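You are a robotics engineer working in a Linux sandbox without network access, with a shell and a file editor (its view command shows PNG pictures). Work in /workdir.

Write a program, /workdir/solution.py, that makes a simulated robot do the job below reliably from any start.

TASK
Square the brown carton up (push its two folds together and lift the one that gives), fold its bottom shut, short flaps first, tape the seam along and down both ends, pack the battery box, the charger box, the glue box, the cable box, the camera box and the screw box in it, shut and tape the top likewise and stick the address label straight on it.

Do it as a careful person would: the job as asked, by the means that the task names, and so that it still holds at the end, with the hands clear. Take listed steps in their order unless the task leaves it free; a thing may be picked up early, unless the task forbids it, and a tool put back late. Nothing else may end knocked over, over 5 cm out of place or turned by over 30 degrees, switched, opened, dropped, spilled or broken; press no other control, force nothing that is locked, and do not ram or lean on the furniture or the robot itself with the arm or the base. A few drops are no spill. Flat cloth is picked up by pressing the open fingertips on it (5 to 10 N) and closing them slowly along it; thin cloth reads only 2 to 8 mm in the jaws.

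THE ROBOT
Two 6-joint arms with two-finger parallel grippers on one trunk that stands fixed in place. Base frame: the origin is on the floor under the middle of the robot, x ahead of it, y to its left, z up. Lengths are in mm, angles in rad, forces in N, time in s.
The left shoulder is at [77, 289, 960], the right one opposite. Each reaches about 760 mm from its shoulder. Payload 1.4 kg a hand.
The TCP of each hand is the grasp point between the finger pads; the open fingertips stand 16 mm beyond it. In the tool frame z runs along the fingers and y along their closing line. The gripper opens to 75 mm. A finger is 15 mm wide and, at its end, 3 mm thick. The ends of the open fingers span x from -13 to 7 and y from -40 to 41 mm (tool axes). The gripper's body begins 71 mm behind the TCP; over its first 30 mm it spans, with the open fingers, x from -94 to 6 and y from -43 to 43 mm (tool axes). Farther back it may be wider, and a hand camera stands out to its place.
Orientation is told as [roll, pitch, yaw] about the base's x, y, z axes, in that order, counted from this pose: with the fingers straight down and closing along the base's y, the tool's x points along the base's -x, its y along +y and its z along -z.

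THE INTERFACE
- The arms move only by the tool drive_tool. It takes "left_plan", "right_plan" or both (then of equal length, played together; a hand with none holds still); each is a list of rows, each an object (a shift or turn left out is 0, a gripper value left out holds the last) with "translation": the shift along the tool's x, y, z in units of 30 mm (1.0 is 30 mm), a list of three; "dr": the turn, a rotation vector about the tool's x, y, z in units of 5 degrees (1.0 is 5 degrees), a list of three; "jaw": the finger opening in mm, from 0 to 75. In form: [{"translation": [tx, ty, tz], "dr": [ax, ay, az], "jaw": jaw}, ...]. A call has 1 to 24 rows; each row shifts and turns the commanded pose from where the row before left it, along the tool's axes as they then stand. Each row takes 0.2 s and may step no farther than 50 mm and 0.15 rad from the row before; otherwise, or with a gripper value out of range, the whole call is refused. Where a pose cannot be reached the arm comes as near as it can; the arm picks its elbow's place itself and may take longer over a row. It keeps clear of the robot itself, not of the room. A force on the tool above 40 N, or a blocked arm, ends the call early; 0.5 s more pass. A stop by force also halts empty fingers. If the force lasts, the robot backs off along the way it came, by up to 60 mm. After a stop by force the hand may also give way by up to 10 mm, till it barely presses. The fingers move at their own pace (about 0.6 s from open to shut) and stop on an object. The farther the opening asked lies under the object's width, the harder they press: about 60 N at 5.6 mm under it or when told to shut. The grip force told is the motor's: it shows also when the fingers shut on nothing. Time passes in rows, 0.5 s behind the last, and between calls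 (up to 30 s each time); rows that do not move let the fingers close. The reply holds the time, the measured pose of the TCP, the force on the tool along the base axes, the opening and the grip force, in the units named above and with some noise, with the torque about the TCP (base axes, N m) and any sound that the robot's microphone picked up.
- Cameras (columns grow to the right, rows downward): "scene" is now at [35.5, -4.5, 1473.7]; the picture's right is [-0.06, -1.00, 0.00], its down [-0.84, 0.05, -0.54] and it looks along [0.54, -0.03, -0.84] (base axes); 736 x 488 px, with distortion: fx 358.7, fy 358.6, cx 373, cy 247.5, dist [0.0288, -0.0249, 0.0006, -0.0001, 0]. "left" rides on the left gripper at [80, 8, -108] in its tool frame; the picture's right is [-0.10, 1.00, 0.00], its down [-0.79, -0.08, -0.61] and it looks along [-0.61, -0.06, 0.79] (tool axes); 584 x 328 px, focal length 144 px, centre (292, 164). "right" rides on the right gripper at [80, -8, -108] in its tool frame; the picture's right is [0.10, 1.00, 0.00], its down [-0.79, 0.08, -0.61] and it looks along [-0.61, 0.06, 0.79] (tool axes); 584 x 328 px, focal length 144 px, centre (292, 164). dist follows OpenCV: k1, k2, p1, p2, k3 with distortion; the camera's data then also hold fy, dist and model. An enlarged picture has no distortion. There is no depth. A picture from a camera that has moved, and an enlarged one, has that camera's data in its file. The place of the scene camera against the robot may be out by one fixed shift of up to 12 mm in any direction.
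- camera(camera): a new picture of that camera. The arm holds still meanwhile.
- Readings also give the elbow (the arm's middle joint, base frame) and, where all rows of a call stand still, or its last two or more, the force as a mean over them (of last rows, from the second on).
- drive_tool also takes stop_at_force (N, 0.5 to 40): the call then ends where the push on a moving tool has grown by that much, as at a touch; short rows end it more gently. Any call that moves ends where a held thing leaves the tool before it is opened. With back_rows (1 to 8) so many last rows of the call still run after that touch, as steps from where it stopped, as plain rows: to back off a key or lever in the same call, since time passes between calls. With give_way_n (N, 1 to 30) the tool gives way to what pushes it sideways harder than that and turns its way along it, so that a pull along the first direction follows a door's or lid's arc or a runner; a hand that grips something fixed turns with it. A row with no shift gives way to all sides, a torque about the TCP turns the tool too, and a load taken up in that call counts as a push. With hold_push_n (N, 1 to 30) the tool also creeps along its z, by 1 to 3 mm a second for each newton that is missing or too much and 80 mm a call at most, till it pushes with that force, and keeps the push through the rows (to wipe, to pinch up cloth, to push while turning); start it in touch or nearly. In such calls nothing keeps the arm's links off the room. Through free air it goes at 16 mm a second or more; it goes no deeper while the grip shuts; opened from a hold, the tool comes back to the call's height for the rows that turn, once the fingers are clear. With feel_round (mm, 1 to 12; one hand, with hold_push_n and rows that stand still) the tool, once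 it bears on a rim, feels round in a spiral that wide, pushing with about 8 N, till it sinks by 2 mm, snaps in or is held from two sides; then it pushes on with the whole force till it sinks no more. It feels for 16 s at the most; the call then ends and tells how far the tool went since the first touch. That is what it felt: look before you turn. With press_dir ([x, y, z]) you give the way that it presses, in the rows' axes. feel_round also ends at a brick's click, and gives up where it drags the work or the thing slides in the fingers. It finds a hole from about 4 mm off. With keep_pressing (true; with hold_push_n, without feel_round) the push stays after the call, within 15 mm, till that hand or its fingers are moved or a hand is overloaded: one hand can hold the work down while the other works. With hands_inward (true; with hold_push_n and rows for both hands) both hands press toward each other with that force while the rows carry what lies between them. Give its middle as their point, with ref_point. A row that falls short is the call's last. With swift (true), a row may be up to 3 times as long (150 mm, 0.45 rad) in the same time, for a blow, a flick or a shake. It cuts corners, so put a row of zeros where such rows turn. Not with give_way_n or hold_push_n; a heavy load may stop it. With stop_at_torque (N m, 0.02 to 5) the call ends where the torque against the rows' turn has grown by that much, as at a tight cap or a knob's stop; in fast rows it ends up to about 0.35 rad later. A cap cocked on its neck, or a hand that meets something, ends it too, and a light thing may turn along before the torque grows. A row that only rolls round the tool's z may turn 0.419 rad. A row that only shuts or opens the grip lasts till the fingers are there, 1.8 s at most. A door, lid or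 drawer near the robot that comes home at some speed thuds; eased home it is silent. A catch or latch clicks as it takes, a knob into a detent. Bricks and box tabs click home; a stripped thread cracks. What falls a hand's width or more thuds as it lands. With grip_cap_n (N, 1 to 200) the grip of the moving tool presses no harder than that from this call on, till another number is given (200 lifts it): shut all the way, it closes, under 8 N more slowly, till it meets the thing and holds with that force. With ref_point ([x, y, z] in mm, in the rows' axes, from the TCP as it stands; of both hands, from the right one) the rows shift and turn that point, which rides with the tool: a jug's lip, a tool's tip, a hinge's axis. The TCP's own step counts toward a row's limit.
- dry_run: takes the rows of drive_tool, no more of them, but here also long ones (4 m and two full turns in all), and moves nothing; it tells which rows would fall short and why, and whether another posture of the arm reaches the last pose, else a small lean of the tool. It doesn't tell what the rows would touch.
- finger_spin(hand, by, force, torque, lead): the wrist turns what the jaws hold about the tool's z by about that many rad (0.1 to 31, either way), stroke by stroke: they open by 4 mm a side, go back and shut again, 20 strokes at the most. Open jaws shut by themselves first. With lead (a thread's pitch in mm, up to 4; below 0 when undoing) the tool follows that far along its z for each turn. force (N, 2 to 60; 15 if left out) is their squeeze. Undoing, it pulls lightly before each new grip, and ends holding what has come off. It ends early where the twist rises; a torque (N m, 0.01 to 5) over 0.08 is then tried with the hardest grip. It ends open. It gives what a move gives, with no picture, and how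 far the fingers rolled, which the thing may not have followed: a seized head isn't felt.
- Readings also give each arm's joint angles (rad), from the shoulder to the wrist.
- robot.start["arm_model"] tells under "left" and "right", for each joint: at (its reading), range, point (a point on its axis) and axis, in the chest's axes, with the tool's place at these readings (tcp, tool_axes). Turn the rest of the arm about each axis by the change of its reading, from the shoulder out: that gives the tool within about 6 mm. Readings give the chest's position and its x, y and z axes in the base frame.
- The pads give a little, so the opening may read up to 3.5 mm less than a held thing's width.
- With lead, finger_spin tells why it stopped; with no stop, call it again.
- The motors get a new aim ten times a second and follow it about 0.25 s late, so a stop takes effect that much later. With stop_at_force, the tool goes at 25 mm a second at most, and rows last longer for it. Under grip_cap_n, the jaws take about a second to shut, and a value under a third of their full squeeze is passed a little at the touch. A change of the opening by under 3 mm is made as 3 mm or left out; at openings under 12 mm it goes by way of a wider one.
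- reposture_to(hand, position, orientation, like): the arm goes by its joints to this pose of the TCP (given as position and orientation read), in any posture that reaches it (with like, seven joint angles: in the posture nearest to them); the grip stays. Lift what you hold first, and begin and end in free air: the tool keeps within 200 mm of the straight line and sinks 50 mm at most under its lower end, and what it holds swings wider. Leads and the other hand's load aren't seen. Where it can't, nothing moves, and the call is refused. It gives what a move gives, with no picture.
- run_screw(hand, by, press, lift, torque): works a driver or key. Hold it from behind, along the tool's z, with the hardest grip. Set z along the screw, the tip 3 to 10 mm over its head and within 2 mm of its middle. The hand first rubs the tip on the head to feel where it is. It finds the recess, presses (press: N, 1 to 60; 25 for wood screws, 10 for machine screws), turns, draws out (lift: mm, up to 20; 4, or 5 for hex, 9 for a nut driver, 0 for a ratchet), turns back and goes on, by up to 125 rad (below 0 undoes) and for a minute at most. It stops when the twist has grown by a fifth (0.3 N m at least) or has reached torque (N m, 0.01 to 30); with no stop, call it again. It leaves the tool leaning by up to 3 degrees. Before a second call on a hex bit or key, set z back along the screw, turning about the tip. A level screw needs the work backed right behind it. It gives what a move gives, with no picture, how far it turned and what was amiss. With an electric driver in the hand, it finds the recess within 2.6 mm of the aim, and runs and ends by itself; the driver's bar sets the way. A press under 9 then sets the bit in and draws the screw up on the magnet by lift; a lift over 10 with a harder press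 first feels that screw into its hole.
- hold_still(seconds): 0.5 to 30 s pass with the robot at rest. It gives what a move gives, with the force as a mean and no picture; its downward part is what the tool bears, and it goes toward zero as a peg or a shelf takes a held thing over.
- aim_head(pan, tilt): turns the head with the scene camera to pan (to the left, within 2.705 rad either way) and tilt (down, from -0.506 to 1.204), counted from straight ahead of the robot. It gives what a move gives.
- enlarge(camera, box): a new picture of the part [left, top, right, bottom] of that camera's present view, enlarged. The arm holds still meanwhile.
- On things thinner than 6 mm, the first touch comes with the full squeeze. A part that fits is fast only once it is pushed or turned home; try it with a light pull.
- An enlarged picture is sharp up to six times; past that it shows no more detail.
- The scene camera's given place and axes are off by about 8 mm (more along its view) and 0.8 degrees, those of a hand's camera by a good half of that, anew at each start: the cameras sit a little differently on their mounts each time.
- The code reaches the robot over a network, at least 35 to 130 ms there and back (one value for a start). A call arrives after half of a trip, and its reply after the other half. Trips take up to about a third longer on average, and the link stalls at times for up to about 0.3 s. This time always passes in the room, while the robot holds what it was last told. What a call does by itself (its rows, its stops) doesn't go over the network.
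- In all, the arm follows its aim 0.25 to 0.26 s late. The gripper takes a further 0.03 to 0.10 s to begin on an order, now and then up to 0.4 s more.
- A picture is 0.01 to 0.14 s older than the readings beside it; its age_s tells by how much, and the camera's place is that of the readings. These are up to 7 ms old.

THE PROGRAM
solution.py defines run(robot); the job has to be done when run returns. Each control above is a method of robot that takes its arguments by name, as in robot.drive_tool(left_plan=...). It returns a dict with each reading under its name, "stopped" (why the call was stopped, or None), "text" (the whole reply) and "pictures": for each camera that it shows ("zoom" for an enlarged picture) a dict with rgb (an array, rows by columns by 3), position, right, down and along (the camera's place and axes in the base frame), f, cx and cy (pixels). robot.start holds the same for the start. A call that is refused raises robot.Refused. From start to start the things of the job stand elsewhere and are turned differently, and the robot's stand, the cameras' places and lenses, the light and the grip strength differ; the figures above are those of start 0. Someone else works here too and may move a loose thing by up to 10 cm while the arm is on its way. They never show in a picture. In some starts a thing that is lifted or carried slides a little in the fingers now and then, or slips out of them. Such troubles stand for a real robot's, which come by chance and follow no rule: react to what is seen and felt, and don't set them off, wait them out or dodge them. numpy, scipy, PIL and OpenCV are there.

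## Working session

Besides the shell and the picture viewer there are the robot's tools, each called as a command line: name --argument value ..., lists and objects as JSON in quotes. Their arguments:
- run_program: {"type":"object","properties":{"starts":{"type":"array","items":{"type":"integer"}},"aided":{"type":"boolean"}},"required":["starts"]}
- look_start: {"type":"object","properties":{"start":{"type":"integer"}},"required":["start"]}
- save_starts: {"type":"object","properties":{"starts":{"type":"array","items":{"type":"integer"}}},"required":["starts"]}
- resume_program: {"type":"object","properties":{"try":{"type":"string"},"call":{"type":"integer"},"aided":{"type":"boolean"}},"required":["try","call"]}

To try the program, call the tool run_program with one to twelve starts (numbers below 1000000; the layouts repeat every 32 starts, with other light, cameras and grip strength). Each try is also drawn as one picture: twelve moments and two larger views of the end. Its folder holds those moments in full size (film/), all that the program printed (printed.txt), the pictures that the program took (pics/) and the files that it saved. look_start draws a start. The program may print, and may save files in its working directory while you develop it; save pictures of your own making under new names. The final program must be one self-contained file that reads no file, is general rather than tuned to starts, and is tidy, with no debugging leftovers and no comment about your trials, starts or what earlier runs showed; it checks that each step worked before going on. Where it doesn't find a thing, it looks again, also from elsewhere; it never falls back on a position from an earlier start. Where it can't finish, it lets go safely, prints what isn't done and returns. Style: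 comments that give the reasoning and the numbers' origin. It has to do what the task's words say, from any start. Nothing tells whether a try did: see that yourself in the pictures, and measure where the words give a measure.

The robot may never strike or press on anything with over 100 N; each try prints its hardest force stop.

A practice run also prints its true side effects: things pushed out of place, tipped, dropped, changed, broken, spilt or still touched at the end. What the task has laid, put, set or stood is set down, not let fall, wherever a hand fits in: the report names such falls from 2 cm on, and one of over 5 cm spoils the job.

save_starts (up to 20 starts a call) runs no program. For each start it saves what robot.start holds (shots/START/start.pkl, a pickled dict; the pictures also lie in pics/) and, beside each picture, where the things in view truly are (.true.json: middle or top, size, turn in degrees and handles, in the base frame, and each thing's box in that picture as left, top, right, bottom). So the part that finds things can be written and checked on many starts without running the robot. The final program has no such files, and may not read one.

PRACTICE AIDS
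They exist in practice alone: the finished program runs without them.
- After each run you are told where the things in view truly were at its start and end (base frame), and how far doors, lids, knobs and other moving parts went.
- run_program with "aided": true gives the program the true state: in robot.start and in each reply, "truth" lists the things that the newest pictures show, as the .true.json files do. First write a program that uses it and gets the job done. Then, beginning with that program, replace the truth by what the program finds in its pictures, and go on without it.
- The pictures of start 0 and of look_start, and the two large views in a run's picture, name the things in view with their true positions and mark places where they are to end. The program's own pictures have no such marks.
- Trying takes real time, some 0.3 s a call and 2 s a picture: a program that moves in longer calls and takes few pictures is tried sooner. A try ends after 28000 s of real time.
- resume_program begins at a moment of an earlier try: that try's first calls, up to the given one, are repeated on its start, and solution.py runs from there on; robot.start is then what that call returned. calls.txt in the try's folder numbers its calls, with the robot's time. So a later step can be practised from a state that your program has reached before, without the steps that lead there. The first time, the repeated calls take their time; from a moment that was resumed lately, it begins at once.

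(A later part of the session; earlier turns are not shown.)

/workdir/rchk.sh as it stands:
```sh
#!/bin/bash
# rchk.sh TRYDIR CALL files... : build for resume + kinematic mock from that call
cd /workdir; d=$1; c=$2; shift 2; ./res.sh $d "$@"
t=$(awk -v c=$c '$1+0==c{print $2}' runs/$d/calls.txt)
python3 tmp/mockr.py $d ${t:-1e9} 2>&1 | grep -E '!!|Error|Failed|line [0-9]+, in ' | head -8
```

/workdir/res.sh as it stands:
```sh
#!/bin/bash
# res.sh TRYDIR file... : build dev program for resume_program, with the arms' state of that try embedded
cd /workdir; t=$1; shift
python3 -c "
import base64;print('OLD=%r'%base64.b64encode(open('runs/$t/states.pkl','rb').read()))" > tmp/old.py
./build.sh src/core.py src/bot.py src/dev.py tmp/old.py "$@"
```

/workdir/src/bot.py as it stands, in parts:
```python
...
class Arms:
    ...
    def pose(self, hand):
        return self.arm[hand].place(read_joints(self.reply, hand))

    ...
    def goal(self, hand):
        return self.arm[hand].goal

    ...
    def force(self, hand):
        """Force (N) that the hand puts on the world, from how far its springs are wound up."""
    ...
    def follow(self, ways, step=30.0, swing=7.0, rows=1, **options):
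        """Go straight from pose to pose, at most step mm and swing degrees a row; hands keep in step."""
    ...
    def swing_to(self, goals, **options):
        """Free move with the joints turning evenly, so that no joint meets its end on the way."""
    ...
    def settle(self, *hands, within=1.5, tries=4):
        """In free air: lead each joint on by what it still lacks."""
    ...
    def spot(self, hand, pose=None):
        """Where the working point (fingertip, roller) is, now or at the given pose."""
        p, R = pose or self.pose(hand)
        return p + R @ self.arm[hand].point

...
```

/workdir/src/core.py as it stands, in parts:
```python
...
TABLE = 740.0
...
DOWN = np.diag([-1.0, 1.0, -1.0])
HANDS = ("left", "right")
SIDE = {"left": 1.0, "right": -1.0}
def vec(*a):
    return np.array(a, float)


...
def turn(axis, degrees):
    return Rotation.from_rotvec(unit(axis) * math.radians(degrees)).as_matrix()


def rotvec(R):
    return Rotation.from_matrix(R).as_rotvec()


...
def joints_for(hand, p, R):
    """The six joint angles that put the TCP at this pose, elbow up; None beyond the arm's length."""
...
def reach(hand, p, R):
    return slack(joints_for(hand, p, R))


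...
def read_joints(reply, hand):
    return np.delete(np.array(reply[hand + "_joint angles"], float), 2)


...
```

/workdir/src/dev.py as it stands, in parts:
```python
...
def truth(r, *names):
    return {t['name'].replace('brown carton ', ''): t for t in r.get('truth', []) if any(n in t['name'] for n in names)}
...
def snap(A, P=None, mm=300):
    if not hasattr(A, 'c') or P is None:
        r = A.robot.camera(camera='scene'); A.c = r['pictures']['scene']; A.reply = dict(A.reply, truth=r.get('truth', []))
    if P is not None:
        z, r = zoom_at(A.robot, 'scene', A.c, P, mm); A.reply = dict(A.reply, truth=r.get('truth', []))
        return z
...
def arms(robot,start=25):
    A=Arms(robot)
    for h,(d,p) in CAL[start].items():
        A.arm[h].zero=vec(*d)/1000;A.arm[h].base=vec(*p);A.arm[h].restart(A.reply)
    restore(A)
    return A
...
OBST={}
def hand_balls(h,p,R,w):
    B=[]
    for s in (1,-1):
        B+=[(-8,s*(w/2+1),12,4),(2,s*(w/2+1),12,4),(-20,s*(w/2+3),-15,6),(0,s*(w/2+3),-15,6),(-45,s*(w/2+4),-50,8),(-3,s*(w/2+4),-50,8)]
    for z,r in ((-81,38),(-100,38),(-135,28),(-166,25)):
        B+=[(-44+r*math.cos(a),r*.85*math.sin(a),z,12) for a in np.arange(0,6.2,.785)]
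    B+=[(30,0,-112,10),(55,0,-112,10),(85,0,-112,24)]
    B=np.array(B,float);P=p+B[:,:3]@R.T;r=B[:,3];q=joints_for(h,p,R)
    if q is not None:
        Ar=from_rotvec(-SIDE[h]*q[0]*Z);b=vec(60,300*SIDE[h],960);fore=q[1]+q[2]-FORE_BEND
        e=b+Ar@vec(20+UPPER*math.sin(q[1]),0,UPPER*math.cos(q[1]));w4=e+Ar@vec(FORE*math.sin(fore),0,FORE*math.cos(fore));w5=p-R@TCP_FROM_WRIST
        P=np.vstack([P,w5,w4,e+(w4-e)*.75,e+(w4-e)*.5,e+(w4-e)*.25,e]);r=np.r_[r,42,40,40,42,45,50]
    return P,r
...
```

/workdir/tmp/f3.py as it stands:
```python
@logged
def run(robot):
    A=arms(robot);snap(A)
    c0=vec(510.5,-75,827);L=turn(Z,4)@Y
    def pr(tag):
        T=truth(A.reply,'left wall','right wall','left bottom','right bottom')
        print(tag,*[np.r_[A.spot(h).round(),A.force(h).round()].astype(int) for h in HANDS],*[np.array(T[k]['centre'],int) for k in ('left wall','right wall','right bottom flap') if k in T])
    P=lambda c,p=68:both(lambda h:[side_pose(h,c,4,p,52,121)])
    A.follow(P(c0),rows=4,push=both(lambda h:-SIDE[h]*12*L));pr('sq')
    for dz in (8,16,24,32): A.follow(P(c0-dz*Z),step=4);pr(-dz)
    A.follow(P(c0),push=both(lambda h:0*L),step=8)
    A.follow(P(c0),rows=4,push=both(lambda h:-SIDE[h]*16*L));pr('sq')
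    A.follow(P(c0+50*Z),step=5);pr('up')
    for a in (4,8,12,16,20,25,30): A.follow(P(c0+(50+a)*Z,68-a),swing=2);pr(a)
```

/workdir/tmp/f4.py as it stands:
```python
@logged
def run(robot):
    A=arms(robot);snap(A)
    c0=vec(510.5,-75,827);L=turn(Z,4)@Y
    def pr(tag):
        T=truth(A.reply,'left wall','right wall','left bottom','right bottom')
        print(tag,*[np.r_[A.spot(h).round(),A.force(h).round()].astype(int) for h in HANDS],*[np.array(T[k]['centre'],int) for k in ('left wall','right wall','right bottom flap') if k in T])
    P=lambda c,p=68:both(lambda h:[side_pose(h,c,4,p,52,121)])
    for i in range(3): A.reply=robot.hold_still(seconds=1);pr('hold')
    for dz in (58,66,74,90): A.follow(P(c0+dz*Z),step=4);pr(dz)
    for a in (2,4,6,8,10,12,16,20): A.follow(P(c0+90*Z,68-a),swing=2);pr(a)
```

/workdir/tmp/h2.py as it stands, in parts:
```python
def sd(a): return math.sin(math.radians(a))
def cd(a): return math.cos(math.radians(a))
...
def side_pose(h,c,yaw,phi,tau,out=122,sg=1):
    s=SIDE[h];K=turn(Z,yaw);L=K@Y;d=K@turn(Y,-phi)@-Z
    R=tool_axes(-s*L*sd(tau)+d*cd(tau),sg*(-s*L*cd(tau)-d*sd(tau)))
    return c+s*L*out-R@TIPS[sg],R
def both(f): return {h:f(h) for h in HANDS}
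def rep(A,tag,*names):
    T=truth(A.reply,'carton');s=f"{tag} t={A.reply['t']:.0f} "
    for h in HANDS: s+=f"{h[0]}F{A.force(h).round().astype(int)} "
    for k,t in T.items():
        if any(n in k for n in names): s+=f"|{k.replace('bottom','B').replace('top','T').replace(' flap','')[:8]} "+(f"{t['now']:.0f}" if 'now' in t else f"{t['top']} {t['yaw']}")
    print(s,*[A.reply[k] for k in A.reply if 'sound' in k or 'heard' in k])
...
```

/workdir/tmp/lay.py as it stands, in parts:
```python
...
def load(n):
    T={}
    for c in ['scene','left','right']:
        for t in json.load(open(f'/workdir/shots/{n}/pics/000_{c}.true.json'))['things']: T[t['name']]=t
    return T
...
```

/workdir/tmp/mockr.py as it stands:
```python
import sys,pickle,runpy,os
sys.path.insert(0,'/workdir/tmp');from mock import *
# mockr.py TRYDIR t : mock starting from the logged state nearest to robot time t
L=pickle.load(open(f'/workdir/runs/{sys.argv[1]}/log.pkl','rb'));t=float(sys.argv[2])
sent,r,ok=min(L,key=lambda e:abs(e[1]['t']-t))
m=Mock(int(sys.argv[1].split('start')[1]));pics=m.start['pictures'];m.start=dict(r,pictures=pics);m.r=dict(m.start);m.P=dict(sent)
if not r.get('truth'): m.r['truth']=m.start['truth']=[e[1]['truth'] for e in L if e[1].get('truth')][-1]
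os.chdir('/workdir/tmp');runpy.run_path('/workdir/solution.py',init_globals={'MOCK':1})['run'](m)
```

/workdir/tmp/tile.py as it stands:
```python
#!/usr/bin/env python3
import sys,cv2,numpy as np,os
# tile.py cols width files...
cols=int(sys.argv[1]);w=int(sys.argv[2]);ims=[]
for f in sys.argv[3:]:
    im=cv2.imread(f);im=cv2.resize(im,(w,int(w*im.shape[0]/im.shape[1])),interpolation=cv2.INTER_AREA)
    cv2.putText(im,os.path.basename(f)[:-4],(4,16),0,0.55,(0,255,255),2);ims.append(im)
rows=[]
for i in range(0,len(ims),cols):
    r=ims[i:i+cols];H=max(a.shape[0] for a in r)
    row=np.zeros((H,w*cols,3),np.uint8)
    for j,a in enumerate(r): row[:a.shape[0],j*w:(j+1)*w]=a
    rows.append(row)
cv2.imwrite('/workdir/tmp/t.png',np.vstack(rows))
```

resume_program --try "033_start25" --call 97 --aided true

```text
start 25: the program ran to its end; ended at 166 s after 16 calls; force stops 0; side effects: order carton is still touched; order carton right is still touched; order carton left is still touched; picture: runs/034_start25/film.png
truly, at the start (base frame, mm): battery box middle [387.0, 116.0, 749.0], turned -144.0 degrees; brown carton inside top [445.0, -105.0, 828.0], turned -90.0 degrees; charger box middle [601.0, 267.0, 757.0], turned 140.0 degrees; glue box middle [444.0, 211.0, 753.0], turned -178.0 degrees; cable box middle [515.0, 85.0, 752.0], turned -2.0 degrees; camera box middle [432.0, 336.0, 751.0], turned -15.0 degrees; screw box middle [550.0, 158.0, 750.0], turned -67.0 degrees; address label middle [665.0, 150.0, 815.0], turned -90.0 degrees; brown carton left bottom flap middle [400.0, -70.0, 749.0], turned to 0.0 degrees (shut 90.0, open 0.0); brown carton front bottom flap middle [396.0, -105.0, 742.0], turned to 0.0 degrees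 (shut 90.0, open 0.0); brown carton left wall middle [490.0, -70.0, 749.0], turned to 2.0 degrees (shut 90.0, open 0.0); brown carton back bottom flap middle [396.0, -275.0, 752.0], turned to 0.0 degrees (shut 90.0, open 0.0); brown carton back wall middle [490.0, -275.0, 752.0], turned to 178.0 degrees (shut 90.0, open 0.0); brown carton left top flap middle [580.0, -70.0, 749.0], turned to 0.0 degrees (shut 90.0, open 0.0); brown carton front top flap middle [584.0, -105.0, 742.0], turned to 0.0 degrees (shut 90.0, open 0.0); brown carton back top flap middle [584.0, -275.0, 752.0], turned to 0.0 degrees (shut 90.0, open 0.0)
truly, at the end (base frame, mm): brown carton middle [478.0, -67.0, 824.0], turned -66.0 degrees; battery box middle [387.0, 116.0, 749.0], turned -144.0 degrees; brown carton inside top [413.0, -30.0, 887.0], turned -66.0 degrees; glue box middle [444.0, 211.0, 753.0], turned -178.0 degrees; cable box middle [515.0, 95.0, 752.0], turned 4.0 degrees; camera box middle [432.0, 336.0, 751.0], turned -15.0 degrees; screw box middle [550.0, 158.0, 750.0], turned -67.0 degrees; address label middle [665.0, 150.0, 815.0], turned -90.0 degrees; brown carton right wall middle [515.0, -151.0, 994.0], turned to 42.8 degrees (shut 90.0, open 0.0); brown carton right bottom flap middle [432.0, -187.0, 994.0], turned to -0.1 degrees (shut 90.0, open 0.0); brown carton left wall middle [444.0, 10.0, 828.0], turned to 42.8 degrees (shut 90.0, open 0.0); brown carton back wall middle [481.0, -74.0, 997.0], turned to 137.2 degrees (shut 90.0, open 0.0); brown carton left top flap middle [527.0, 46.0, 828.0], turned to 0.6 degrees (shut 90.0, open 0.0); brown carton back top flap middle [566.0, -36.0, 997.0], turned to -0.8 degrees (shut 90.0, open 0.0); brown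 carton back bottom flap middle [395.0, -111.0, 997.0], turned to 0.1 degrees (shut 90.0, open 0.0); brown carton right top flap middle [597.0, -115.0, 994.0], turned to 0.0 degrees (shut 90.0, open 0.0)
truly, parts that move: brown carton left bottom flap turns from 90 (shut) to 0 (open) degrees: 0 at the start, 0 to 0.1 on the way, 0.1 at the end; brown carton front bottom flap turns from 90 (shut) to 0 (open) degrees: 0 at the start, 0 to 0.7 on the way, 0.7 at the end; brown carton left wall turns from 90 (shut) to 0 (open) degrees: 2 at the start, 2 to 91.8 on the way, 42.8 at the end; brown carton back bottom flap turns from 90 (shut) to 0 (open) degrees: 0 at the start, 0 to 0.1 on the way, 0.1 at the end; brown carton back wall turns from 90 (shut) to 0 (open) degrees: 178 at the start, 88.3 to 178 on the way, 137.2 at the end; brown carton left top flap turns from 90 (shut) to 0 (open) degrees: 0 at the start, 0 to 0.8 on the way, 0.6 at the end; brown carton front top flap turns from 90 (shut) to 0 (open) degrees: 0 at the start, 0 to 0 on the way, 0 at the end; brown carton back top flap turns from 90 (shut) to 0 (open) degrees: 0 at the start, -0.8 to 0 on the way, -0.8 at the end
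restored 150.0 150.0
hold [500  43 870   0 -13   1] [ 512 -191  872    0   15    2] [509  49 873] [ 518 -195  877] [ 428 -198  878]
hold [500  43 870   0 -14   1] [ 512 -191  872    0   15    2] [509  49 873] [ 518 -195  877] [ 428 -198  878]
hold [500  43 870   0 -14   1] [ 512 -190  872    0   15    2] [509  49 873] [ 518 -195  877] [ 428 -198  878]
58 [500  43 879   0 -13   1] [ 513 -190  880    0   15    2] [509  49 881] [ 518 -195  885] [ 428 -198  886]
66 [501  42 886  -1 -13   1] [ 513 -190  887    0   15    2] [510  49 889] [ 518 -195  893] [ 428 -198  893]
74 [500  43 893   0 -13   1] [ 512 -190  895    0   15    2] [509  49 897] [ 518 -195  901] [ 428 -198  902]
90 [500  44 909   0 -14   1] [ 512 -190  911    0   15    2] [509  49 913] [ 518 -194  917] [ 428 -198  917]
2 [500  43 912   0 -14   0] [ 513 -190  914    0   15    1] [509  49 915] [ 518 -195  919] [ 429 -198  922]
4 [501  43 911   0 -14   0] [ 512 -190  915    0   15    1] [510  49 913] [ 517 -194  920] [ 427 -197  926]
6 [479  23 915   0  -8   1] [ 506 -172  920   -1    8    1] [455  29 828] [ 513 -175  947] [ 426 -199  947]
8 [467   8 921   0  -2   1] [ 492 -152  920   -1    0    1] [443  10 828] [ 498 -155  997] [ 413 -185  995]
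10 [465   7 924   0  -2   1] [ 491 -152  922   -1    1    1] [441  10 829] [ 497 -156  997] [ 413 -188  994]
12 [466   7 930   1  -3   0] [ 491 -152  925    0    1    1] [444  10 828] [ 514 -149  996] [ 432 -185  996]
16 [467   5 933   1  -2   0] [ 492 -152  927    0    1    1] [444  10 827] [ 514 -151  995] [ 432 -187  995]
20 [467   5 934   1  -2   0] [ 492 -153  926    1    2    0] [444  10 828] [ 515 -151  994] [ 432 -187  994]
```

```bash
cd /workdir; tail -17 runs/034_start25/calls.txt | head -12; python3 - <<'E'
s=open('tmp/f3.py').read()
a=s.index("    A.follow(P(c0),rows=4")
s=s[:a]+'''    for a in np.arange(2.5,12,.5):
        A.follow(P(c0+90*Z,68-a),swing=2);T=truth(A.reply,'left wall','right wall')
        print(a,*[np.degrees(rotvec(A.pose(h)[1]@A.goal(h)[1].T)).round(1) for h in HANDS],*[A.force(h).round().astype(int) for h in HANDS],*[np.array(t['centre'],int) for t in T.values()],[t['now'] for t in T.values()][:1])
        if a in (3,5): A.robot.camera(camera='left');A.robot.camera(camera='right')
        if abs(A.force('left')[1])<8: break
'''
open('tmp/f4.py','w').write(s)
E
./rchk.sh 034_start25 106 tmp/h2.py tmp/f4.py
```

```text
97 150.0 s drive_tool
98 150.1 s camera
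99 151.7 s hold_still
100 153.3 s hold_still
101 154.9 s hold_still
102 155.9 s drive_tool
103 156.9 s drive_tool
104 157.9 s drive_tool
105 159.3 s drive_tool
106 160.1 s drive_tool
107 160.9 s drive_tool
108 161.7 s drive_tool
```

resume_program --try "034_start25" --call 106 --aided true

```text
start 25: the program ran to its end; ended at 166 s after 12 calls; force stops 0; side effects: order carton right is still touched; order carton left is still touched; picture: runs/035_start25/film.png
truly, at the start (base frame, mm): battery box middle [387.0, 116.0, 749.0], turned -144.0 degrees; brown carton inside top [445.0, -105.0, 828.0], turned -90.0 degrees; charger box middle [601.0, 267.0, 757.0], turned 140.0 degrees; glue box middle [444.0, 211.0, 753.0], turned -178.0 degrees; cable box middle [515.0, 85.0, 752.0], turned -2.0 degrees; camera box middle [432.0, 336.0, 751.0], turned -15.0 degrees; screw box middle [550.0, 158.0, 750.0], turned -67.0 degrees; address label middle [665.0, 150.0, 815.0], turned -90.0 degrees; brown carton left bottom flap middle [400.0, -70.0, 749.0], turned to 0.0 degrees (shut 90.0, open 0.0); brown carton front bottom flap middle [396.0, -105.0, 742.0], turned to 0.0 degrees (shut 90.0, open 0.0); brown carton left wall middle [490.0, -70.0, 749.0], turned to 2.0 degrees (shut 90.0, open 0.0); brown carton back bottom flap middle [396.0, -275.0, 752.0], turned to 0.0 degrees (shut 90.0, open 0.0); brown carton back wall middle [490.0, -275.0, 752.0], turned to 178.0 degrees (shut 90.0, open 0.0); brown carton left top flap middle [580.0, -70.0, 749.0], turned to 0.0 degrees (shut 90.0, open 0.0); brown carton front top flap middle [584.0, -105.0, 742.0], turned to 0.0 degrees (shut 90.0, open 0.0); brown carton back top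 flap middle [584.0, -275.0, 752.0], turned to 0.0 degrees (shut 90.0, open 0.0)
truly, at the end (base frame, mm): brown carton middle [476.0, -70.0, 820.0], turned -73.0 degrees; battery box middle [387.0, 116.0, 749.0], turned -144.0 degrees; charger box middle [601.0, 267.0, 757.0], turned 140.0 degrees; glue box middle [444.0, 211.0, 753.0], turned -178.0 degrees; cable box middle [515.0, 95.0, 752.0], turned 4.0 degrees; camera box middle [432.0, 336.0, 751.0], turned -15.0 degrees; address label middle [665.0, 150.0, 815.0], turned -90.0 degrees; brown carton right wall middle [502.0, -165.0, 982.0], turned to 47.1 degrees (shut 90.0, open 0.0); brown carton left wall middle [446.0, 16.0, 830.0], turned to 47.1 degrees (shut 90.0, open 0.0); brown carton right bottom flap middle [417.0, -194.0, 979.0], turned to -0.1 degrees (shut 90.0, open 0.0); brown carton left top flap middle [531.0, 44.0, 833.0], turned to 0.8 degrees (shut 90.0, open 0.0); brown carton right top flap middle [587.0, -136.0, 985.0], turned to 0.0 degrees (shut 90.0, open 0.0); brown carton back wall middle [473.0, -79.0, 992.0], turned to 132.9 degrees (shut 90.0, open 0.0); brown carton left bottom flap middle [361.0, -14.0, 827.0], turned to 0.1 degrees (shut 90.0, open 0.0); brown carton back top flap middle [561.0, -48.0, 996.0], turned to -0.6 degrees (shut 90.0, open 0.0); brown carton back bottom flap middle [384.0, -110.0, 989.0], turned to 0.1 degrees (shut 90.0, open 0.0)
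truly, parts that move: brown carton left bottom flap turns from 90 (shut) to 0 (open) degrees: 0 at the start, 0 to 0.1 on the way, 0.1 at the end; brown carton front bottom flap turns from 90 (shut) to 0 (open) degrees: 0 at the start, 0 to 0.7 on the way, 0.7 at the end; brown carton left wall turns from 90 (shut) to 0 (open) degrees: 2 at the start, 2 to 90.4 on the way, 47.1 at the end; brown carton back bottom flap turns from 90 (shut) to 0 (open) degrees: 0 at the start, 0 to 0.1 on the way, 0.1 at the end; brown carton back wall turns from 90 (shut) to 0 (open) degrees: 178 at the start, 89.6 to 178 on the way, 132.9 at the end; brown carton left top flap turns from 90 (shut) to 0 (open) degrees: 0 at the start, 0 to 0.8 on the way, 0.8 at the end; brown carton front top flap turns from 90 (shut) to 0 (open) degrees: 0 at the start, 0 to 0 on the way, 0 at the end; brown carton back top flap turns from 90 (shut) to 0 (open) degrees: 0 at the start, -0.6 to 0 on the way, -0.6 at the end
restored 160.1 160.1
2.5 [-0.6  1.3  0.2] [1.4 3.1 1.1] [  0 -14   0] [ 0 15  1] [ 518 -195  920] [510  49 915] [90.3]
3.0 [-0.5  1.7  0.3] [1.5 3.1 1.2] [  0 -14   1] [ 0 15  1] [ 518 -195  919] [510  49 914] [90.4]
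3.5 [-0.5  1.8  0.3] [1.5 3.  1.3] [  0 -14   1] [ 0 15  1] [ 518 -194  919] [511  49 914] [90.3]
4.0 [-0.3  1.8  0.3] [1.6 2.7 1.3] [  0 -14   1] [ 0 15  1] [ 518 -194  921] [510  49 914] [90.0]
4.5 [-0.6  1.4  0.4] [1.5 2.5 1.2] [  0 -14   0] [ 0 15  1] [ 517 -194  922] [511  49 915] [90.3]
5.0 [-0.4  1.7  0.4] [1.6 2.7 1.4] [  0 -14   1] [ 1 15  1] [ 517 -194  921] [510  49 914] [90.2]
5.5 [-1.3  2.1 -7. ] [2.3 1.4 5.9] [-1 -4  2] [-2  5  1] [ 508 -168  971] [449  20 829] [49.4]
```

```bash
cd /workdir; sed -i 's/np.arange(2.5,12,.5)/list(np.arange(0,-12,-1.5))+list(np.arange(-9,12,1.5))/; /camera(camera=.left/d' tmp/f4.py; ./rchk.sh 034_start25 106 tmp/h2.py tmp/f4.py
```

```text
(no output)
```

resume_program --try "034_start25" --call 106 --aided true

```text
start 25: the program ran to its end; ended at 176 s after 20 calls; force stops 0; side effects: order carton right is still touched; order carton left is still touched; picture: runs/036_start25/film.png
truly, at the start (base frame, mm): battery box middle [387.0, 116.0, 749.0], turned -144.0 degrees; brown carton inside top [445.0, -105.0, 828.0], turned -90.0 degrees; charger box middle [601.0, 267.0, 757.0], turned 140.0 degrees; glue box middle [444.0, 211.0, 753.0], turned -178.0 degrees; cable box middle [515.0, 85.0, 752.0], turned -2.0 degrees; camera box middle [432.0, 336.0, 751.0], turned -15.0 degrees; screw box middle [550.0, 158.0, 750.0], turned -67.0 degrees; address label middle [665.0, 150.0, 815.0], turned -90.0 degrees; brown carton left bottom flap middle [400.0, -70.0, 749.0], turned to 0.0 degrees (shut 90.0, open 0.0); brown carton front bottom flap middle [396.0, -105.0, 742.0], turned to 0.0 degrees (shut 90.0, open 0.0); brown carton left wall middle [490.0, -70.0, 749.0],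 turned to 2.0 degrees (shut 90.0, open 0.0); brown carton back bottom flap middle [396.0, -275.0, 752.0], turned to 0.0 degrees (shut 90.0, open 0.0); brown carton back wall middle [490.0, -275.0, 752.0], turned to 178.0 degrees (shut 90.0, open 0.0); brown carton left top flap middle [580.0, -70.0, 749.0], turned to 0.0 degrees (shut 90.0, open 0.0); brown carton front top flap middle [584.0, -105.0, 742.0], turned to 0.0 degrees (shut 90.0, open 0.0); brown carton back top flap middle [584.0, -275.0, 752.0], turned to 0.0 degrees (shut 90.0, open 0.0)
truly, at the end (base frame, mm): brown carton middle [474.0, -65.0, 822.0], turned -71.0 degrees; battery box middle [387.0, 116.0, 749.0], turned -144.0 degrees; brown carton inside top [413.0, -25.0, 886.0], turned -71.0 degrees; charger box middle [601.0, 267.0, 757.0], turned 140.0 degrees; glue box middle [444.0, 211.0, 753.0], turned -178.0 degrees; cable box middle [515.0, 95.0, 752.0], turned 4.0 degrees; camera box middle [432.0, 336.0, 751.0], turned -15.0 degrees; screw box middle [550.0, 158.0, 750.0], turned -67.0 degrees; address label middle [665.0, 150.0, 815.0], turned -90.0 degrees; brown carton right wall middle [506.0, -156.0, 988.0], turned to 43.4 degrees (shut 90.0, open 0.0); brown carton left wall middle [446.0, 16.0, 828.0], turned to 43.4 degrees (shut 90.0, open 0.0); brown carton right bottom flap middle [422.0, -186.0, 988.0], turned to -0.1 degrees (shut 90.0, open 0.0); brown carton left top flap middle [531.0, 45.0, 827.0], turned to 0.8 degrees (shut 90.0, open 0.0); brown carton back wall middle [478.0, -75.0, 994.0], turned to 136.6 degrees (shut 90.0, open 0.0); brown carton right top flap middle [591.0, -126.0, 988.0], turned to 0.0 degrees (shut 90.0, open 0.0); brown carton back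 bottom flap middle [389.0, -106.0, 994.0], turned to 0.1 degrees (shut 90.0, open 0.0)
truly, parts that move: brown carton left bottom flap turns from 90 (shut) to 0 (open) degrees: 0 at the start, 0 to 0.1 on the way, 0.1 at the end; brown carton front bottom flap turns from 90 (shut) to 0 (open) degrees: 0 at the start, 0 to 0.7 on the way, 0.7 at the end; brown carton left wall turns from 90 (shut) to 0 (open) degrees: 2 at the start, 2 to 90.3 on the way, 43.4 at the end; brown carton back bottom flap turns from 90 (shut) to 0 (open) degrees: 0 at the start, 0 to 0.1 on the way, 0.1 at the end; brown carton back wall turns from 90 (shut) to 0 (open) degrees: 178 at the start, 89.7 to 178 on the way, 136.6 at the end; brown carton left top flap turns from 90 (shut) to 0 (open) degrees: 0 at the start, 0 to 0.8 on the way, 0.8 at the end; brown carton front top flap turns from 90 (shut) to 0 (open) degrees: 0 at the start, 0 to 0 on the way, 0 at the end; brown carton back top flap turns from 90 (shut) to 0 (open) degrees: 0 at the start, 0 to 0 on the way, 0 at the end
restored 160.1 160.1
0.0 [-0.2  1.5  0.3] [1.8 2.4 1.2] [ -1 -13   1] [-1 15  0] [ 518 -194  924] [511  49 918] [89.8]
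-1.5 [-0.2  1.5  0.3] [1.8 2.4 1.1] [  0 -14   1] [-1 14  0] [ 518 -194  923] [511  49 917] [89.7]
-3.0 [-0.3  2.1  0.2] [1.8 2.8 1.4] [  0 -14   1] [ 0 15  0] [ 517 -194  923] [511  50 917] [89.7]
-4.5 [-0.3  1.9  0.2] [1.8 2.8 1.5] [  0 -14   1] [ 0 15  0] [ 517 -194  923] [511  50 916] [89.5]
-6.0 [-0.2  1.6  0.1] [2.  2.5 1.4] [  0 -14   1] [-1 15 -1] [ 516 -194  924] [511  50 918] [89.4]
-7.5 [-0.2  2.1  0.4] [1.8 2.9 1.8] [  0 -14   1] [ 0 15  0] [ 516 -193  923] [511  50 917] [89.3]
-9.0 [-0.3  1.9  0.4] [1.8 2.6 1.8] [  0 -14   1] [-1 15  0] [ 516 -193  924] [511  50 918] [89.5]
-10.5 [-0.3  2.3  0.5] [1.6 2.7 2.4] [  0 -15   1] [ 0 15  0] [ 514 -193  923] [511  51 917] [89.8]
-9.0 [-0.4  2.6  0.6] [1.7 2.9 2.5] [  0 -15   1] [ 0 15  1] [ 514 -193  919] [510  51 913] [89.7]
-7.5 [-0.4  2.   0.6] [1.8 2.3 2.4] [  0 -14   1] [ 0 15  0] [ 514 -193  922] [510  51 914] [89.2]
-6.0 [-0.2  2.4  0.5] [1.7 2.6 2.3] [  0 -15   1] [ 0 15  1] [ 514 -193  922] [509  50 912] [88.8]
-4.5 [-0.4  2.3  0.5] [1.7 2.7 2.1] [  0 -14   1] [ 0 15  1] [ 514 -193  923] [510  50 912] [88.8]
-3.0 [-0.3  2.1  0.4] [1.9 2.5 2.2] [  0 -14   1] [ 0 15  0] [ 515 -193  924] [511  50 912] [88.6]
-1.5 [-0.2  2.3  0.4] [2.1 2.6 2.1] [ -1 -14   1] [ 0 15  0] [ 515 -193  923] [511  50 911] [88.4]
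0.0 [-0.   2.3  0.6] [2.3 2.5 2.2] [  0 -14   1] [ 0 15  0] [ 514 -193  923] [510  50 910] [88.3]
1.5 [0.1 2.3 0.7] [2.4 2.5 2.4] [  0 -14   1] [ 1 15  0] [ 514 -193  924] [510  50 910] [88.1]
3.0 [-0.   2.4  0.5] [2.4 2.6 2.1] [  0 -14   1] [ 0 15  0] [ 515 -193  924] [509  50 910] [88.0]
4.5 [-0.5  2.6 -5.1] [2.7 0.9 4.8] [  1 -10   2] [-1  9 -1] [ 511 -174  937] [460  37 827] [53.1]
6.0 [-1.6  0.9 -9.8] [3.6 2.4 8.3] [ 1 -3  1] [0 2 1] [ 506 -156  988] [446  16 828] [43.6]
```

```bash
cd /workdir; ls runs/035_start25/pics | grep png | tail -6; python3 tmp/tile.py 2 700 $(ls runs/035_start25/pics/1*left.png | tail -1) $(ls runs/035_start25/pics/1*right.png | tail -1) $(ls runs/035_start25/film/* | tail -4 | head -1) $(ls runs/035_start25/film/* | tail -1)
```

```text
139_scene.png
142_left.png
143_right.png
148_left.png
149_right.png
```

View /workdir/tmp/t.png

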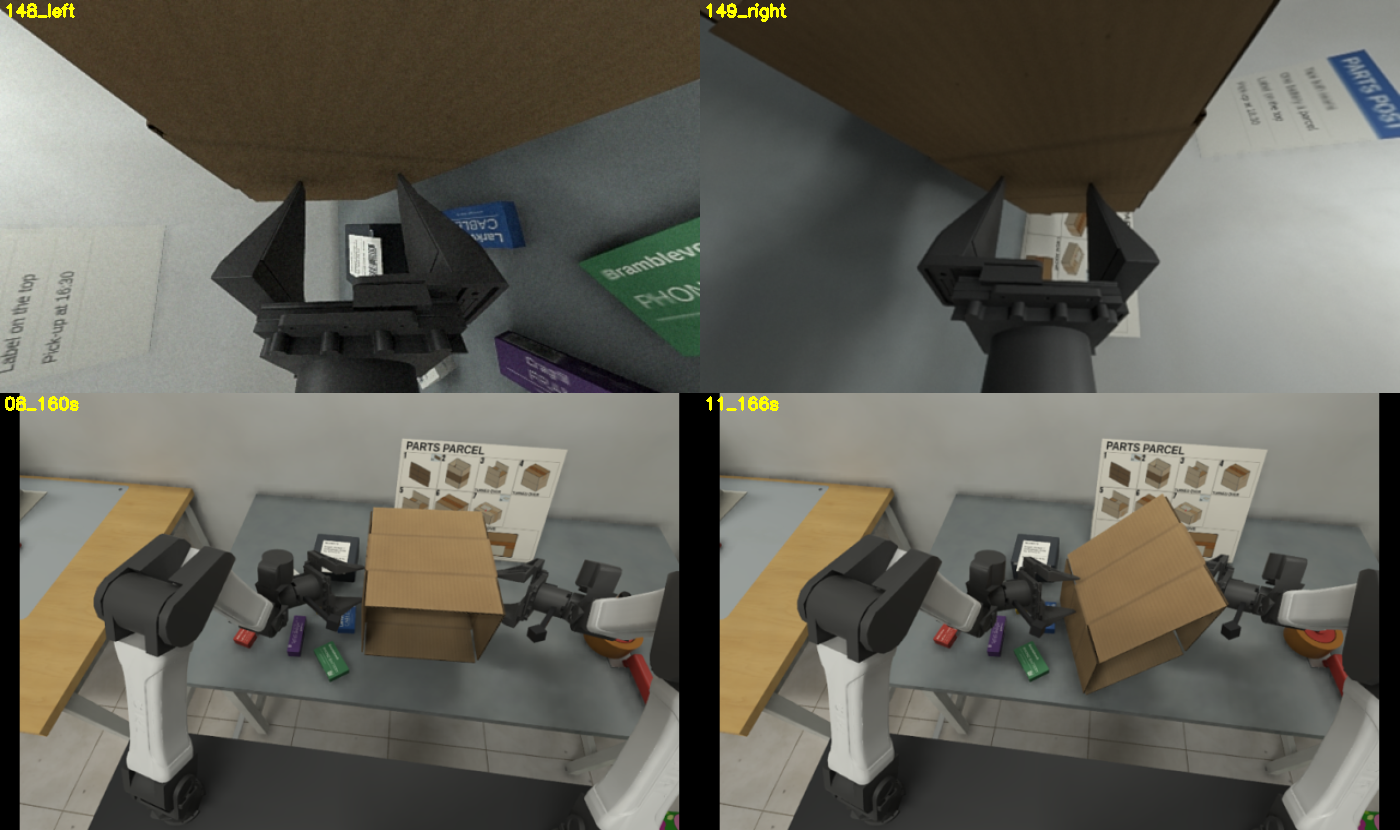

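```bash
cd /workdir; python3 - <<'E'
import pickle
exec(open('/workdir/src/core.py').read());np.set_printoptions(precision=3,suppress=True,linewidth=200)
for run,n in (('035',4),('036',4)):
  L=pickle.load(open(f'/workdir/runs/{run}_start25/log.pkl','rb'))
  for (sent,r,ok) in L[-n:]:
    print(r['t'],*[f"{joints_for(h,*sent[h])} {read_joints(r,h)}" for h in HANDS])
print({k:v for k,v in L[-2][1].items() if k!='truth'})
E
```

```text
163.6 [ 0.33   0.509  2.259 -0.979  0.847  1.745] [ 0.253  0.534  2.285 -0.963  0.981  1.758] [-0.087  0.606  1.973 -0.319  0.347  1.293] [-0.176  0.625  1.969 -0.325  0.429  1.311]
164.4 [ 0.33   0.507  2.256 -0.968  0.846  1.748] [ 0.253  0.532  2.283 -0.963  0.981  1.766] [-0.087  0.605  1.968 -0.3    0.348  1.289] [-0.176  0.62   1.965 -0.307  0.431  1.306]
165.2 [ 0.329  0.504  2.254 -0.957  0.845  1.751] [ 0.253  0.527  2.281 -0.942  0.981  1.766] [-0.086  0.604  1.963 -0.282  0.35   1.285] [-0.176  0.62   1.958 -0.281  0.429  1.299]
166.2 [ 0.328  0.501  2.252 -0.946  0.844  1.754] [ 0.305  0.527  2.278 -0.923  0.901  1.756] [-0.086  0.603  1.958 -0.264  0.352  1.281] [-0.12   0.611  1.948 -0.264  0.403  1.288]
173.0 [ 0.328  0.523  2.269 -1.033  0.852  1.729] [ 0.253  0.55   2.297 -1.012  0.993  1.74 ] [-0.088  0.613  1.996 -0.412  0.339  1.313] [-0.176  0.632  1.99  -0.417  0.398  1.335]
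173.8 [ 0.326  0.515  2.263 -1.001  0.849  1.738] [ 0.253  0.543  2.295 -0.983  0.986  1.751] [-0.087  0.609  1.982 -0.356  0.343  1.3  ] [-0.176  0.627  1.977 -0.363  0.405  1.325]
174.6 [ 0.325  0.507  2.256 -0.968  0.846  1.748] [ 0.281  0.536  2.281 -0.929  0.915  1.74 ] [-0.087  0.605  1.968 -0.3    0.348  1.289] [-0.145  0.611  1.957 -0.314  0.391  1.307]
175.5 [ 0.323  0.499  2.249 -0.935  0.843  1.757] [ 0.314  0.525  2.274 -0.92   0.862  1.74 ] [-0.086  0.602  1.953 -0.246  0.353  1.278] [-0.101  0.611  1.955 -0.234  0.374  1.278]
{'stopped': None, 't': 174.6, 'left_position': [466.4, 41.0, 925.2], 'left_orientation': [-1.304, 0.355, 0.704], 'left_contact_force': [-0.3, 4.7, -2.8], 'left_moment': [-0.05, -0.01, 0.0], 'left_width': 75.0, 'left_grip_force': 0.0, 'left_joint angles': [0.281, 0.536, 0.0, 2.281, -0.929, 0.915, 1.74], 'left_elbow': [209.1, 256.9, 1187.0], 'right_position': [503.8, -192.8, 932.2], 'right_orientation': [1.309, 0.37, -0.549], 'right_contact_force': [2.8, -4.8, -0.6], 'right_moment': [-0.03, 0.08, -0.13], 'right_width': 75.0, 'right_grip_force': 0.0, 'right_joint angles': [-0.145, 0.611, 0.0, 1.957, -0.314, 0.391, 1.307], 'right_elbow': [230.0, -325.0, 1175.9], "left joints allow a turn about the tool's z of": [3.84, -0.175], "right joints allow a turn about the tool's z of": [0.698, -3.491], 'chest position': [0.0, -0.0, 960.1], 'chest axes': [[1.0, 0.0, 0.0], [0.0, 1.0, 0.0], [0.0, 0.0, 1.0]], 'head pan, tilt': [0.12, 0.979]}
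```

```bash
cd /workdir; cat >> tmp/h2.py <<'E'
TIP=vec(-3,0,16)
def poke(h,c,yaw,phi,tau,out=124):
    s=SIDE[h];K=turn(Z,yaw);R=K@turn(Y,-phi)@turn(X,-s*tau)@DOWN
    return c+s*(K@Y)*out-R@TIP,R
E
cat > tmp/r1.py <<'E'
exec(open('/workdir/src/core.py').read());exec(open('/workdir/tmp/h2.py').read())
for tau in (35,45,60):
        for y in (0,-50,-100,-150,-250):
          out=[]
          for x,z in ((350,827),(420,827),(500,827),(350,900),(420,900),(500,900)):
            ok=[p for p in range(-90,150,5) if all(reach(h,*poke(h,vec(x,y,z),0,p,tau,o))>.08 for h in HANDS for o in (122,145))]
            out.append(f'{x},{z}:{ok[0]}..{ok[-1]}({len(ok)})' if ok else '-')
          print(tau,y,*out)
E
python3 tmp/r1.py
```

```text
35 0 350,827:-40..55(20) 420,827:-25..70(20) 500,827:-10..75(18) 350,900:-30..65(20) 420,900:-15..80(20) 500,900:-5..85(19)
35 -50 350,827:-35..55(19) 420,827:-20..70(19) 500,827:-10..75(18) 350,900:-25..65(19) 420,900:-15..80(20) 500,900:0..85(18)
35 -100 350,827:-30..55(18) 420,827:-20..70(19) 500,827:-5..75(17) 350,900:-20..65(18) 420,900:-10..80(19) 500,900:0..85(18)
35 -150 350,827:-25..65(19) 420,827:-15..75(19) 500,827:0..80(17) 350,900:-15..70(18) 420,900:-5..80(18) 500,900:5..85(17)
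35 -250 350,827:-15..80(20) 420,827:-5..80(18) 500,827:10..85(16) 350,900:0..80(17) 420,900:10..85(16) 500,900:15..90(16)
45 0 350,827:-40..60(21) 420,827:-30..70(21) 500,827:-10..75(18) 350,900:-30..65(20) 420,900:-20..80(21) 500,900:-5..85(19)
45 -50 350,827:-35..60(20) 420,827:-25..70(20) 500,827:-10..75(18) 350,900:-25..65(19) 420,900:-15..80(20) 500,900:0..85(18)
45 -100 350,827:-30..65(20) 420,827:-20..70(19) 500,827:-5..80(18) 350,900:-20..70(19) 420,900:-10..80(19) 500,900:5..85(17)
45 -150 350,827:-25..65(19) 420,827:-10..70(17) 500,827:0..80(17) 350,900:-10..80(19) 420,900:0..85(18) 500,900:10..85(16)
45 -250 350,827:-5..70(16) 420,827:5..80(16) 500,827:15..85(15) 350,900:10..70(13) 420,900:15..80(14) 500,900:25..90(14)
60 0 350,827:-45..65(23) 420,827:-30..70(21) 500,827:-15..80(20) 350,900:-35..75(23) 420,900:-25..80(22) 500,900:-10..90(21)
60 -50 350,827:-40..60(21) 420,827:-25..70(20) 500,827:-5..80(18) 350,900:-25..75(21) 420,900:-15..80(20) 500,900:0..90(19)
60 -100 350,827:-25..60(18) 420,827:-15..70(18) 500,827:5..80(16) 350,900:-10..75(18) 420,900:0..80(17) 500,900:10..90(17)
60 -150 350,827:-15..60(16) 420,827:0..70(15) 500,827:15..85(15) 350,900:5..70(14) 420,900:10..75(14) 500,900:20..85(14)
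60 -250 350,827:30..50(5) 420,827:40..60(5) 500,827:50..70(5) - - -
```

```bash
cd /workdir; cat > tmp/f5.py <<'E'
@logged
def run(robot):
    A=arms(robot);snap(A)
    c0=vec(510.5,-75,829);L=turn(Z,4)@Y
    def pr(tag):
        T=truth(A.reply,'left wall','right wall','left bottom','right bottom')
        print(tag,*[np.r_[A.spot(h).round(),A.force(h).round()].astype(int) for h in HANDS],*[np.array(T[k]['centre'],int) for k in ('left wall','right wall','right bottom flap') if k in T],[t['now'] for k,t in T.items() if 'wall' in k][:1])
    A.follow(both(lambda h:[side_pose(h,c0+30*Z,4,68,52,145)]),jaw=both(lambda h:0))
    for h in HANDS: A.arm[h].point=TIP
    A.swing_to(both(lambda h:poke(h,c0+30*Z,4,70,42,150)))
    P=lambda c,p=70,o=125:both(lambda h:[poke(h,c,4,p,42,o)])
    A.follow(P(c0,70,140));A.settle(*HANDS,within=2,tries=2);A.follow(P(c0),step=5)
    A.follow(P(c0,70,123),rows=4,push=both(lambda h:-SIDE[h]*10*L));pr('sq')
    A.follow(P(c0+30*Z,70,123),step=8);pr('up')
    for a in (4,8,15,30,45,60,75,90):
        c=vec(510-110*a/90,-75+30*a/90,TABLE+30+87*cd(a)+137*sd(a));A.follow(P(c,70-a,123),swing=3,step=10);pr(a)
        if abs(A.force('left')[1])<4: return
    A.follow(P(vec(400,-45,876),-20,123),step=5);pr('down')
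    A.follow(P(vec(400,-45,876),-20,123),push=both(lambda h:0*Z),rows=4);A.follow(P(vec(400,-45,876),-20,150),step=6);rep(A,'free','left wall','flap')
E
./rchk.sh 030_start25 88 tmp/h2.py tmp/f5.py
```

```text
(no output)
```

resume_program --try "030_start25" --call 88 --aided true

```text
start 25: the program ran to its end; ended at 166 s after 20 calls; force stops 0; side effects: none; picture: runs/037_start25/film.png
truly, at the start (base frame, mm): battery box middle [387.0, 116.0, 749.0], turned -144.0 degrees; brown carton inside top [445.0, -105.0, 828.0], turned -90.0 degrees; charger box middle [601.0, 267.0, 757.0], turned 140.0 degrees; glue box middle [444.0, 211.0, 753.0], turned -178.0 degrees; cable box middle [515.0, 85.0, 752.0], turned -2.0 degrees; camera box middle [432.0, 336.0, 751.0], turned -15.0 degrees; screw box middle [550.0, 158.0, 750.0], turned -67.0 degrees; address label middle [665.0, 150.0, 815.0], turned -90.0 degrees; brown carton left bottom flap middle [400.0, -70.0, 749.0], turned to 0.0 degrees (shut 90.0, open 0.0); brown carton front bottom flap middle [396.0, -105.0, 742.0], turned to 0.0 degrees (shut 90.0, open 0.0); brown carton left wall middle [490.0, -70.0, 749.0], turned to 2.0 degrees (shut 90.0, open 0.0); brown carton back bottom flap middle [396.0, -275.0, 752.0], turned to 0.0 degrees (shut 90.0, open 0.0); brown carton back wall middle [490.0, -275.0, 752.0], turned to 178.0 degrees (shut 90.0, open 0.0); brown carton left top flap middle [580.0, -70.0, 749.0], turned to 0.0 degrees (shut 90.0, open 0.0); brown carton front top flap middle [584.0, -105.0, 742.0], turned to 0.0 degrees (shut 90.0, open 0.0); brown carton back top flap middle [584.0, -275.0, 752.0], turned to 0.0 degrees (shut 90.0, open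 0.0)
truly, at the end (base frame, mm): brown carton middle [312.0, -51.0, 881.0], turned -85.0 degrees; battery box middle [387.0, 116.0, 749.0], turned -144.0 degrees; brown carton inside top [394.0, -46.0, 933.0], turned -85.0 degrees; charger box middle [601.0, 267.0, 757.0], turned 140.0 degrees; glue box middle [444.0, 211.0, 753.0], turned -178.0 degrees; cable box middle [514.0, 95.0, 752.0], turned 4.0 degrees; camera box middle [432.0, 336.0, 751.0], turned -15.0 degrees; screw box middle [550.0, 158.0, 750.0], turned -67.0 degrees; address label middle [665.0, 150.0, 815.0], turned -90.0 degrees; brown carton right wall middle [409.0, -168.0, 883.0], turned to 88.0 degrees (shut 90.0, open 0.0); brown carton left wall middle [387.0, 75.0, 893.0], turned to 88.0 degrees (shut 90.0, open 0.0); brown carton left top flap middle [394.0, 78.0, 804.0], turned to 1.4 degrees (shut 90.0, open 0.0); brown carton right bottom flap middle [402.0, -172.0, 972.0], turned to -0.1 degrees (shut 90.0, open 0.0); brown carton right top flap middle [416.0, -163.0, 793.0], turned to 0.0 degrees (shut 90.0, open 0.0); brown carton left bottom flap middle [380.0, 70.0, 983.0], turned to 0.1 degrees (shut 90.0, open 0.0); brown carton back wall middle [484.0, -42.0, 895.0], turned to 92.0 degrees (shut 90.0, open 0.0)
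truly, parts that move: brown carton left bottom flap turns from 90 (shut) to 0 (open) degrees: 0 at the start, 0 to 0.1 on the way, 0.1 at the end; brown carton front bottom flap turns from 90 (shut) to 0 (open) degrees: 0 at the start, 0 to 0.7 on the way, 0.7 at the end; brown carton left wall turns from 90 (shut) to 0 (open) degrees: 2 at the start, 2 to 90.4 on the way, 88 at the end; brown carton back bottom flap turns from 90 (shut) to 0 (open) degrees: 0 at the start, 0 to 0 on the way, 0 at the end; brown carton back wall turns from 90 (shut) to 0 (open) degrees: 178 at the start, 89.6 to 178 on the way, 92 at the end; brown carton left top flap turns from 90 (shut) to 0 (open) degrees: 0 at the start, 0 to 1.4 on the way, 1.4 at the end; brown carton front top flap turns from 90 (shut) to 0 (open) degrees: 0 at the start, 0 to 0 on the way, 0 at the end; brown carton back top flap turns from 90 (shut) to 0 (open) degrees: 0 at the start, 0 to 0 on the way, 0 at the end
restored 138.9 138.9
sq [500  43 832   1 -10  -1] [ 515 -192  829   -1    9    0] [503  47 829] [ 518 -196  829] [ 428 -202  829] [90.3]
up [498  44 852  -1  -8   2] [ 509 -192  849    0    9    2] [500  48 847] [ 512 -195  849] [ 422 -200  850] [90.0]
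4 [488  44 858   0  -8   1] [ 508 -191  861   -1    9    1] [490  47 853] [ 511 -195  861] [ 422 -203  868] [88.4]
8 [483  46 864   0  -8   1] [ 506 -189  872   -1    8    1] [484  49 859] [ 508 -193  872] [ 419 -202  883] [87.2]
15 [474  48 879  -1  -7   2] [ 498 -188  886   -1    8    1] [475  51 874] [ 500 -191  886] [ 413 -199  906] [87.1]
30 [458  54 906   0  -8   2] [ 480 -183  911   -2    8    1] [457  56 901] [ 481 -186  910] [ 402 -193  952] [87.1]
45 [441  59 923   0  -8   2] [ 462 -178  929   -1    9    0] [440  61 920] [ 463 -182  928] [ 396 -186  988] [87.1]
60 [424  65 929   1  -8   1] [ 446 -173  932   -1    9    0] [422  66 926] [ 447 -177  930] [ 397 -181 1005] [87.4]
75 [408  68 923   1  -8   2] [ 429 -169  924   -1    9    0] [406  70 921] [ 430 -173  922] [ 400 -175 1007] [87.6]
90 [391  74 906   1  -8   1] [ 411 -163  907   -1    9    0] [388  75 904] [ 411 -167  905] [ 404 -168  994] [87.7]
down [391  73 893   1 -11  -4] [ 408 -164  882   -1    9   -1] [388  74 893] [ 409 -168  883] [ 401 -173  972] [88.1]
free t=166 lF[0 0 0] rF[ 0  0 -1] |left wal 88|left T 1|right B -0|right T 0|left B 0
```

```bash
cd /workdir
sed -i 's/(-45,s\*(w\/2+4),-50,8),(-3,s\*(w\/2+4),-50,8)/(-55,s*(w\/2+8),-55,8),(-3,s*(w\/2+8),-55,8),(-35,s*(w\/2+25),-55,8)/' src/dev.py
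tail -12 runs/037_start25/calls.txt | head -6
cat >> tmp/h2.py <<'E'
def upright(A):
    T=truth(A.reply,'left wall','right wall');l,r=(np.array(T[k]['centre']) for k in ('left wall','right wall'))
    d=l-r;return (l+r)/2,math.degrees(math.atan2(-d[0],d[1]))
def short_pose(h,c,yaw,th,r=58,off=3,tau=28,phi=5):
    s=SIDE[h];K=turn(Z,yaw);P=c+K@vec(0,s*(121-r*sd(th)+off*cd(th)),50+r*cd(th)+off*sd(th))
    R=side_pose(h,c,yaw,phi,tau,sg=-1)[1];return P-R@TIP,R
E
cat > tmp/f6.py <<'E'
@logged
def run(robot):
    A=arms(robot);snap(A)
    P=lambda c,p=70,o=125:both(lambda h:[poke(h,c,0,p,42,o)])
    A.follow(P(vec(400,-85,905),-18,123),step=8)
    A.follow(P(vec(400,-85,876),-18,123),step=5)
    A.follow(P(vec(400,-85,876),-18,123),push=both(lambda h:0*Z),rows=4);A.follow(P(vec(400,-85,876),-18,155),step=6);snap(A);rep(A,'free','left wall','flap')
    c,yaw=upright(A);print(c,yaw);OBST['carton']=(c,turn(Z,yaw),vec(87,120,137))
    A.follow(P(vec(400,-85,960),5,185));A.swing_to(both(lambda h:short_pose(h,c,yaw,0,off=40)));OBST.clear()
    go=lambda ths,**k:A.follow(both(lambda h:[short_pose(h,c,yaw,t,**k) for t in ths]),step=8)
    last=0
    for top in (90,120,140):
        go(range(last,top+1,10));rep(A,top,'left wall','bottom','inside')
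        go(range(top,19,-10));A.reply=robot.hold_still(seconds=1);rep(A,'back','left wall','bottom','inside');last=20
    A.reply=robot.hold_still(seconds=15);rep(A,'later','left wall','bottom','inside');snap(A,c+50*Z,330)
E
./rchk.sh 037_start25 105 tmp/h2.py tmp/f6.py
```

```text
97 149.8 s drive_tool
98 150.8 s drive_tool
99 151.9 s drive_tool
100 153.1 s drive_tool
101 154.7 s drive_tool
102 156.4 s drive_tool
```

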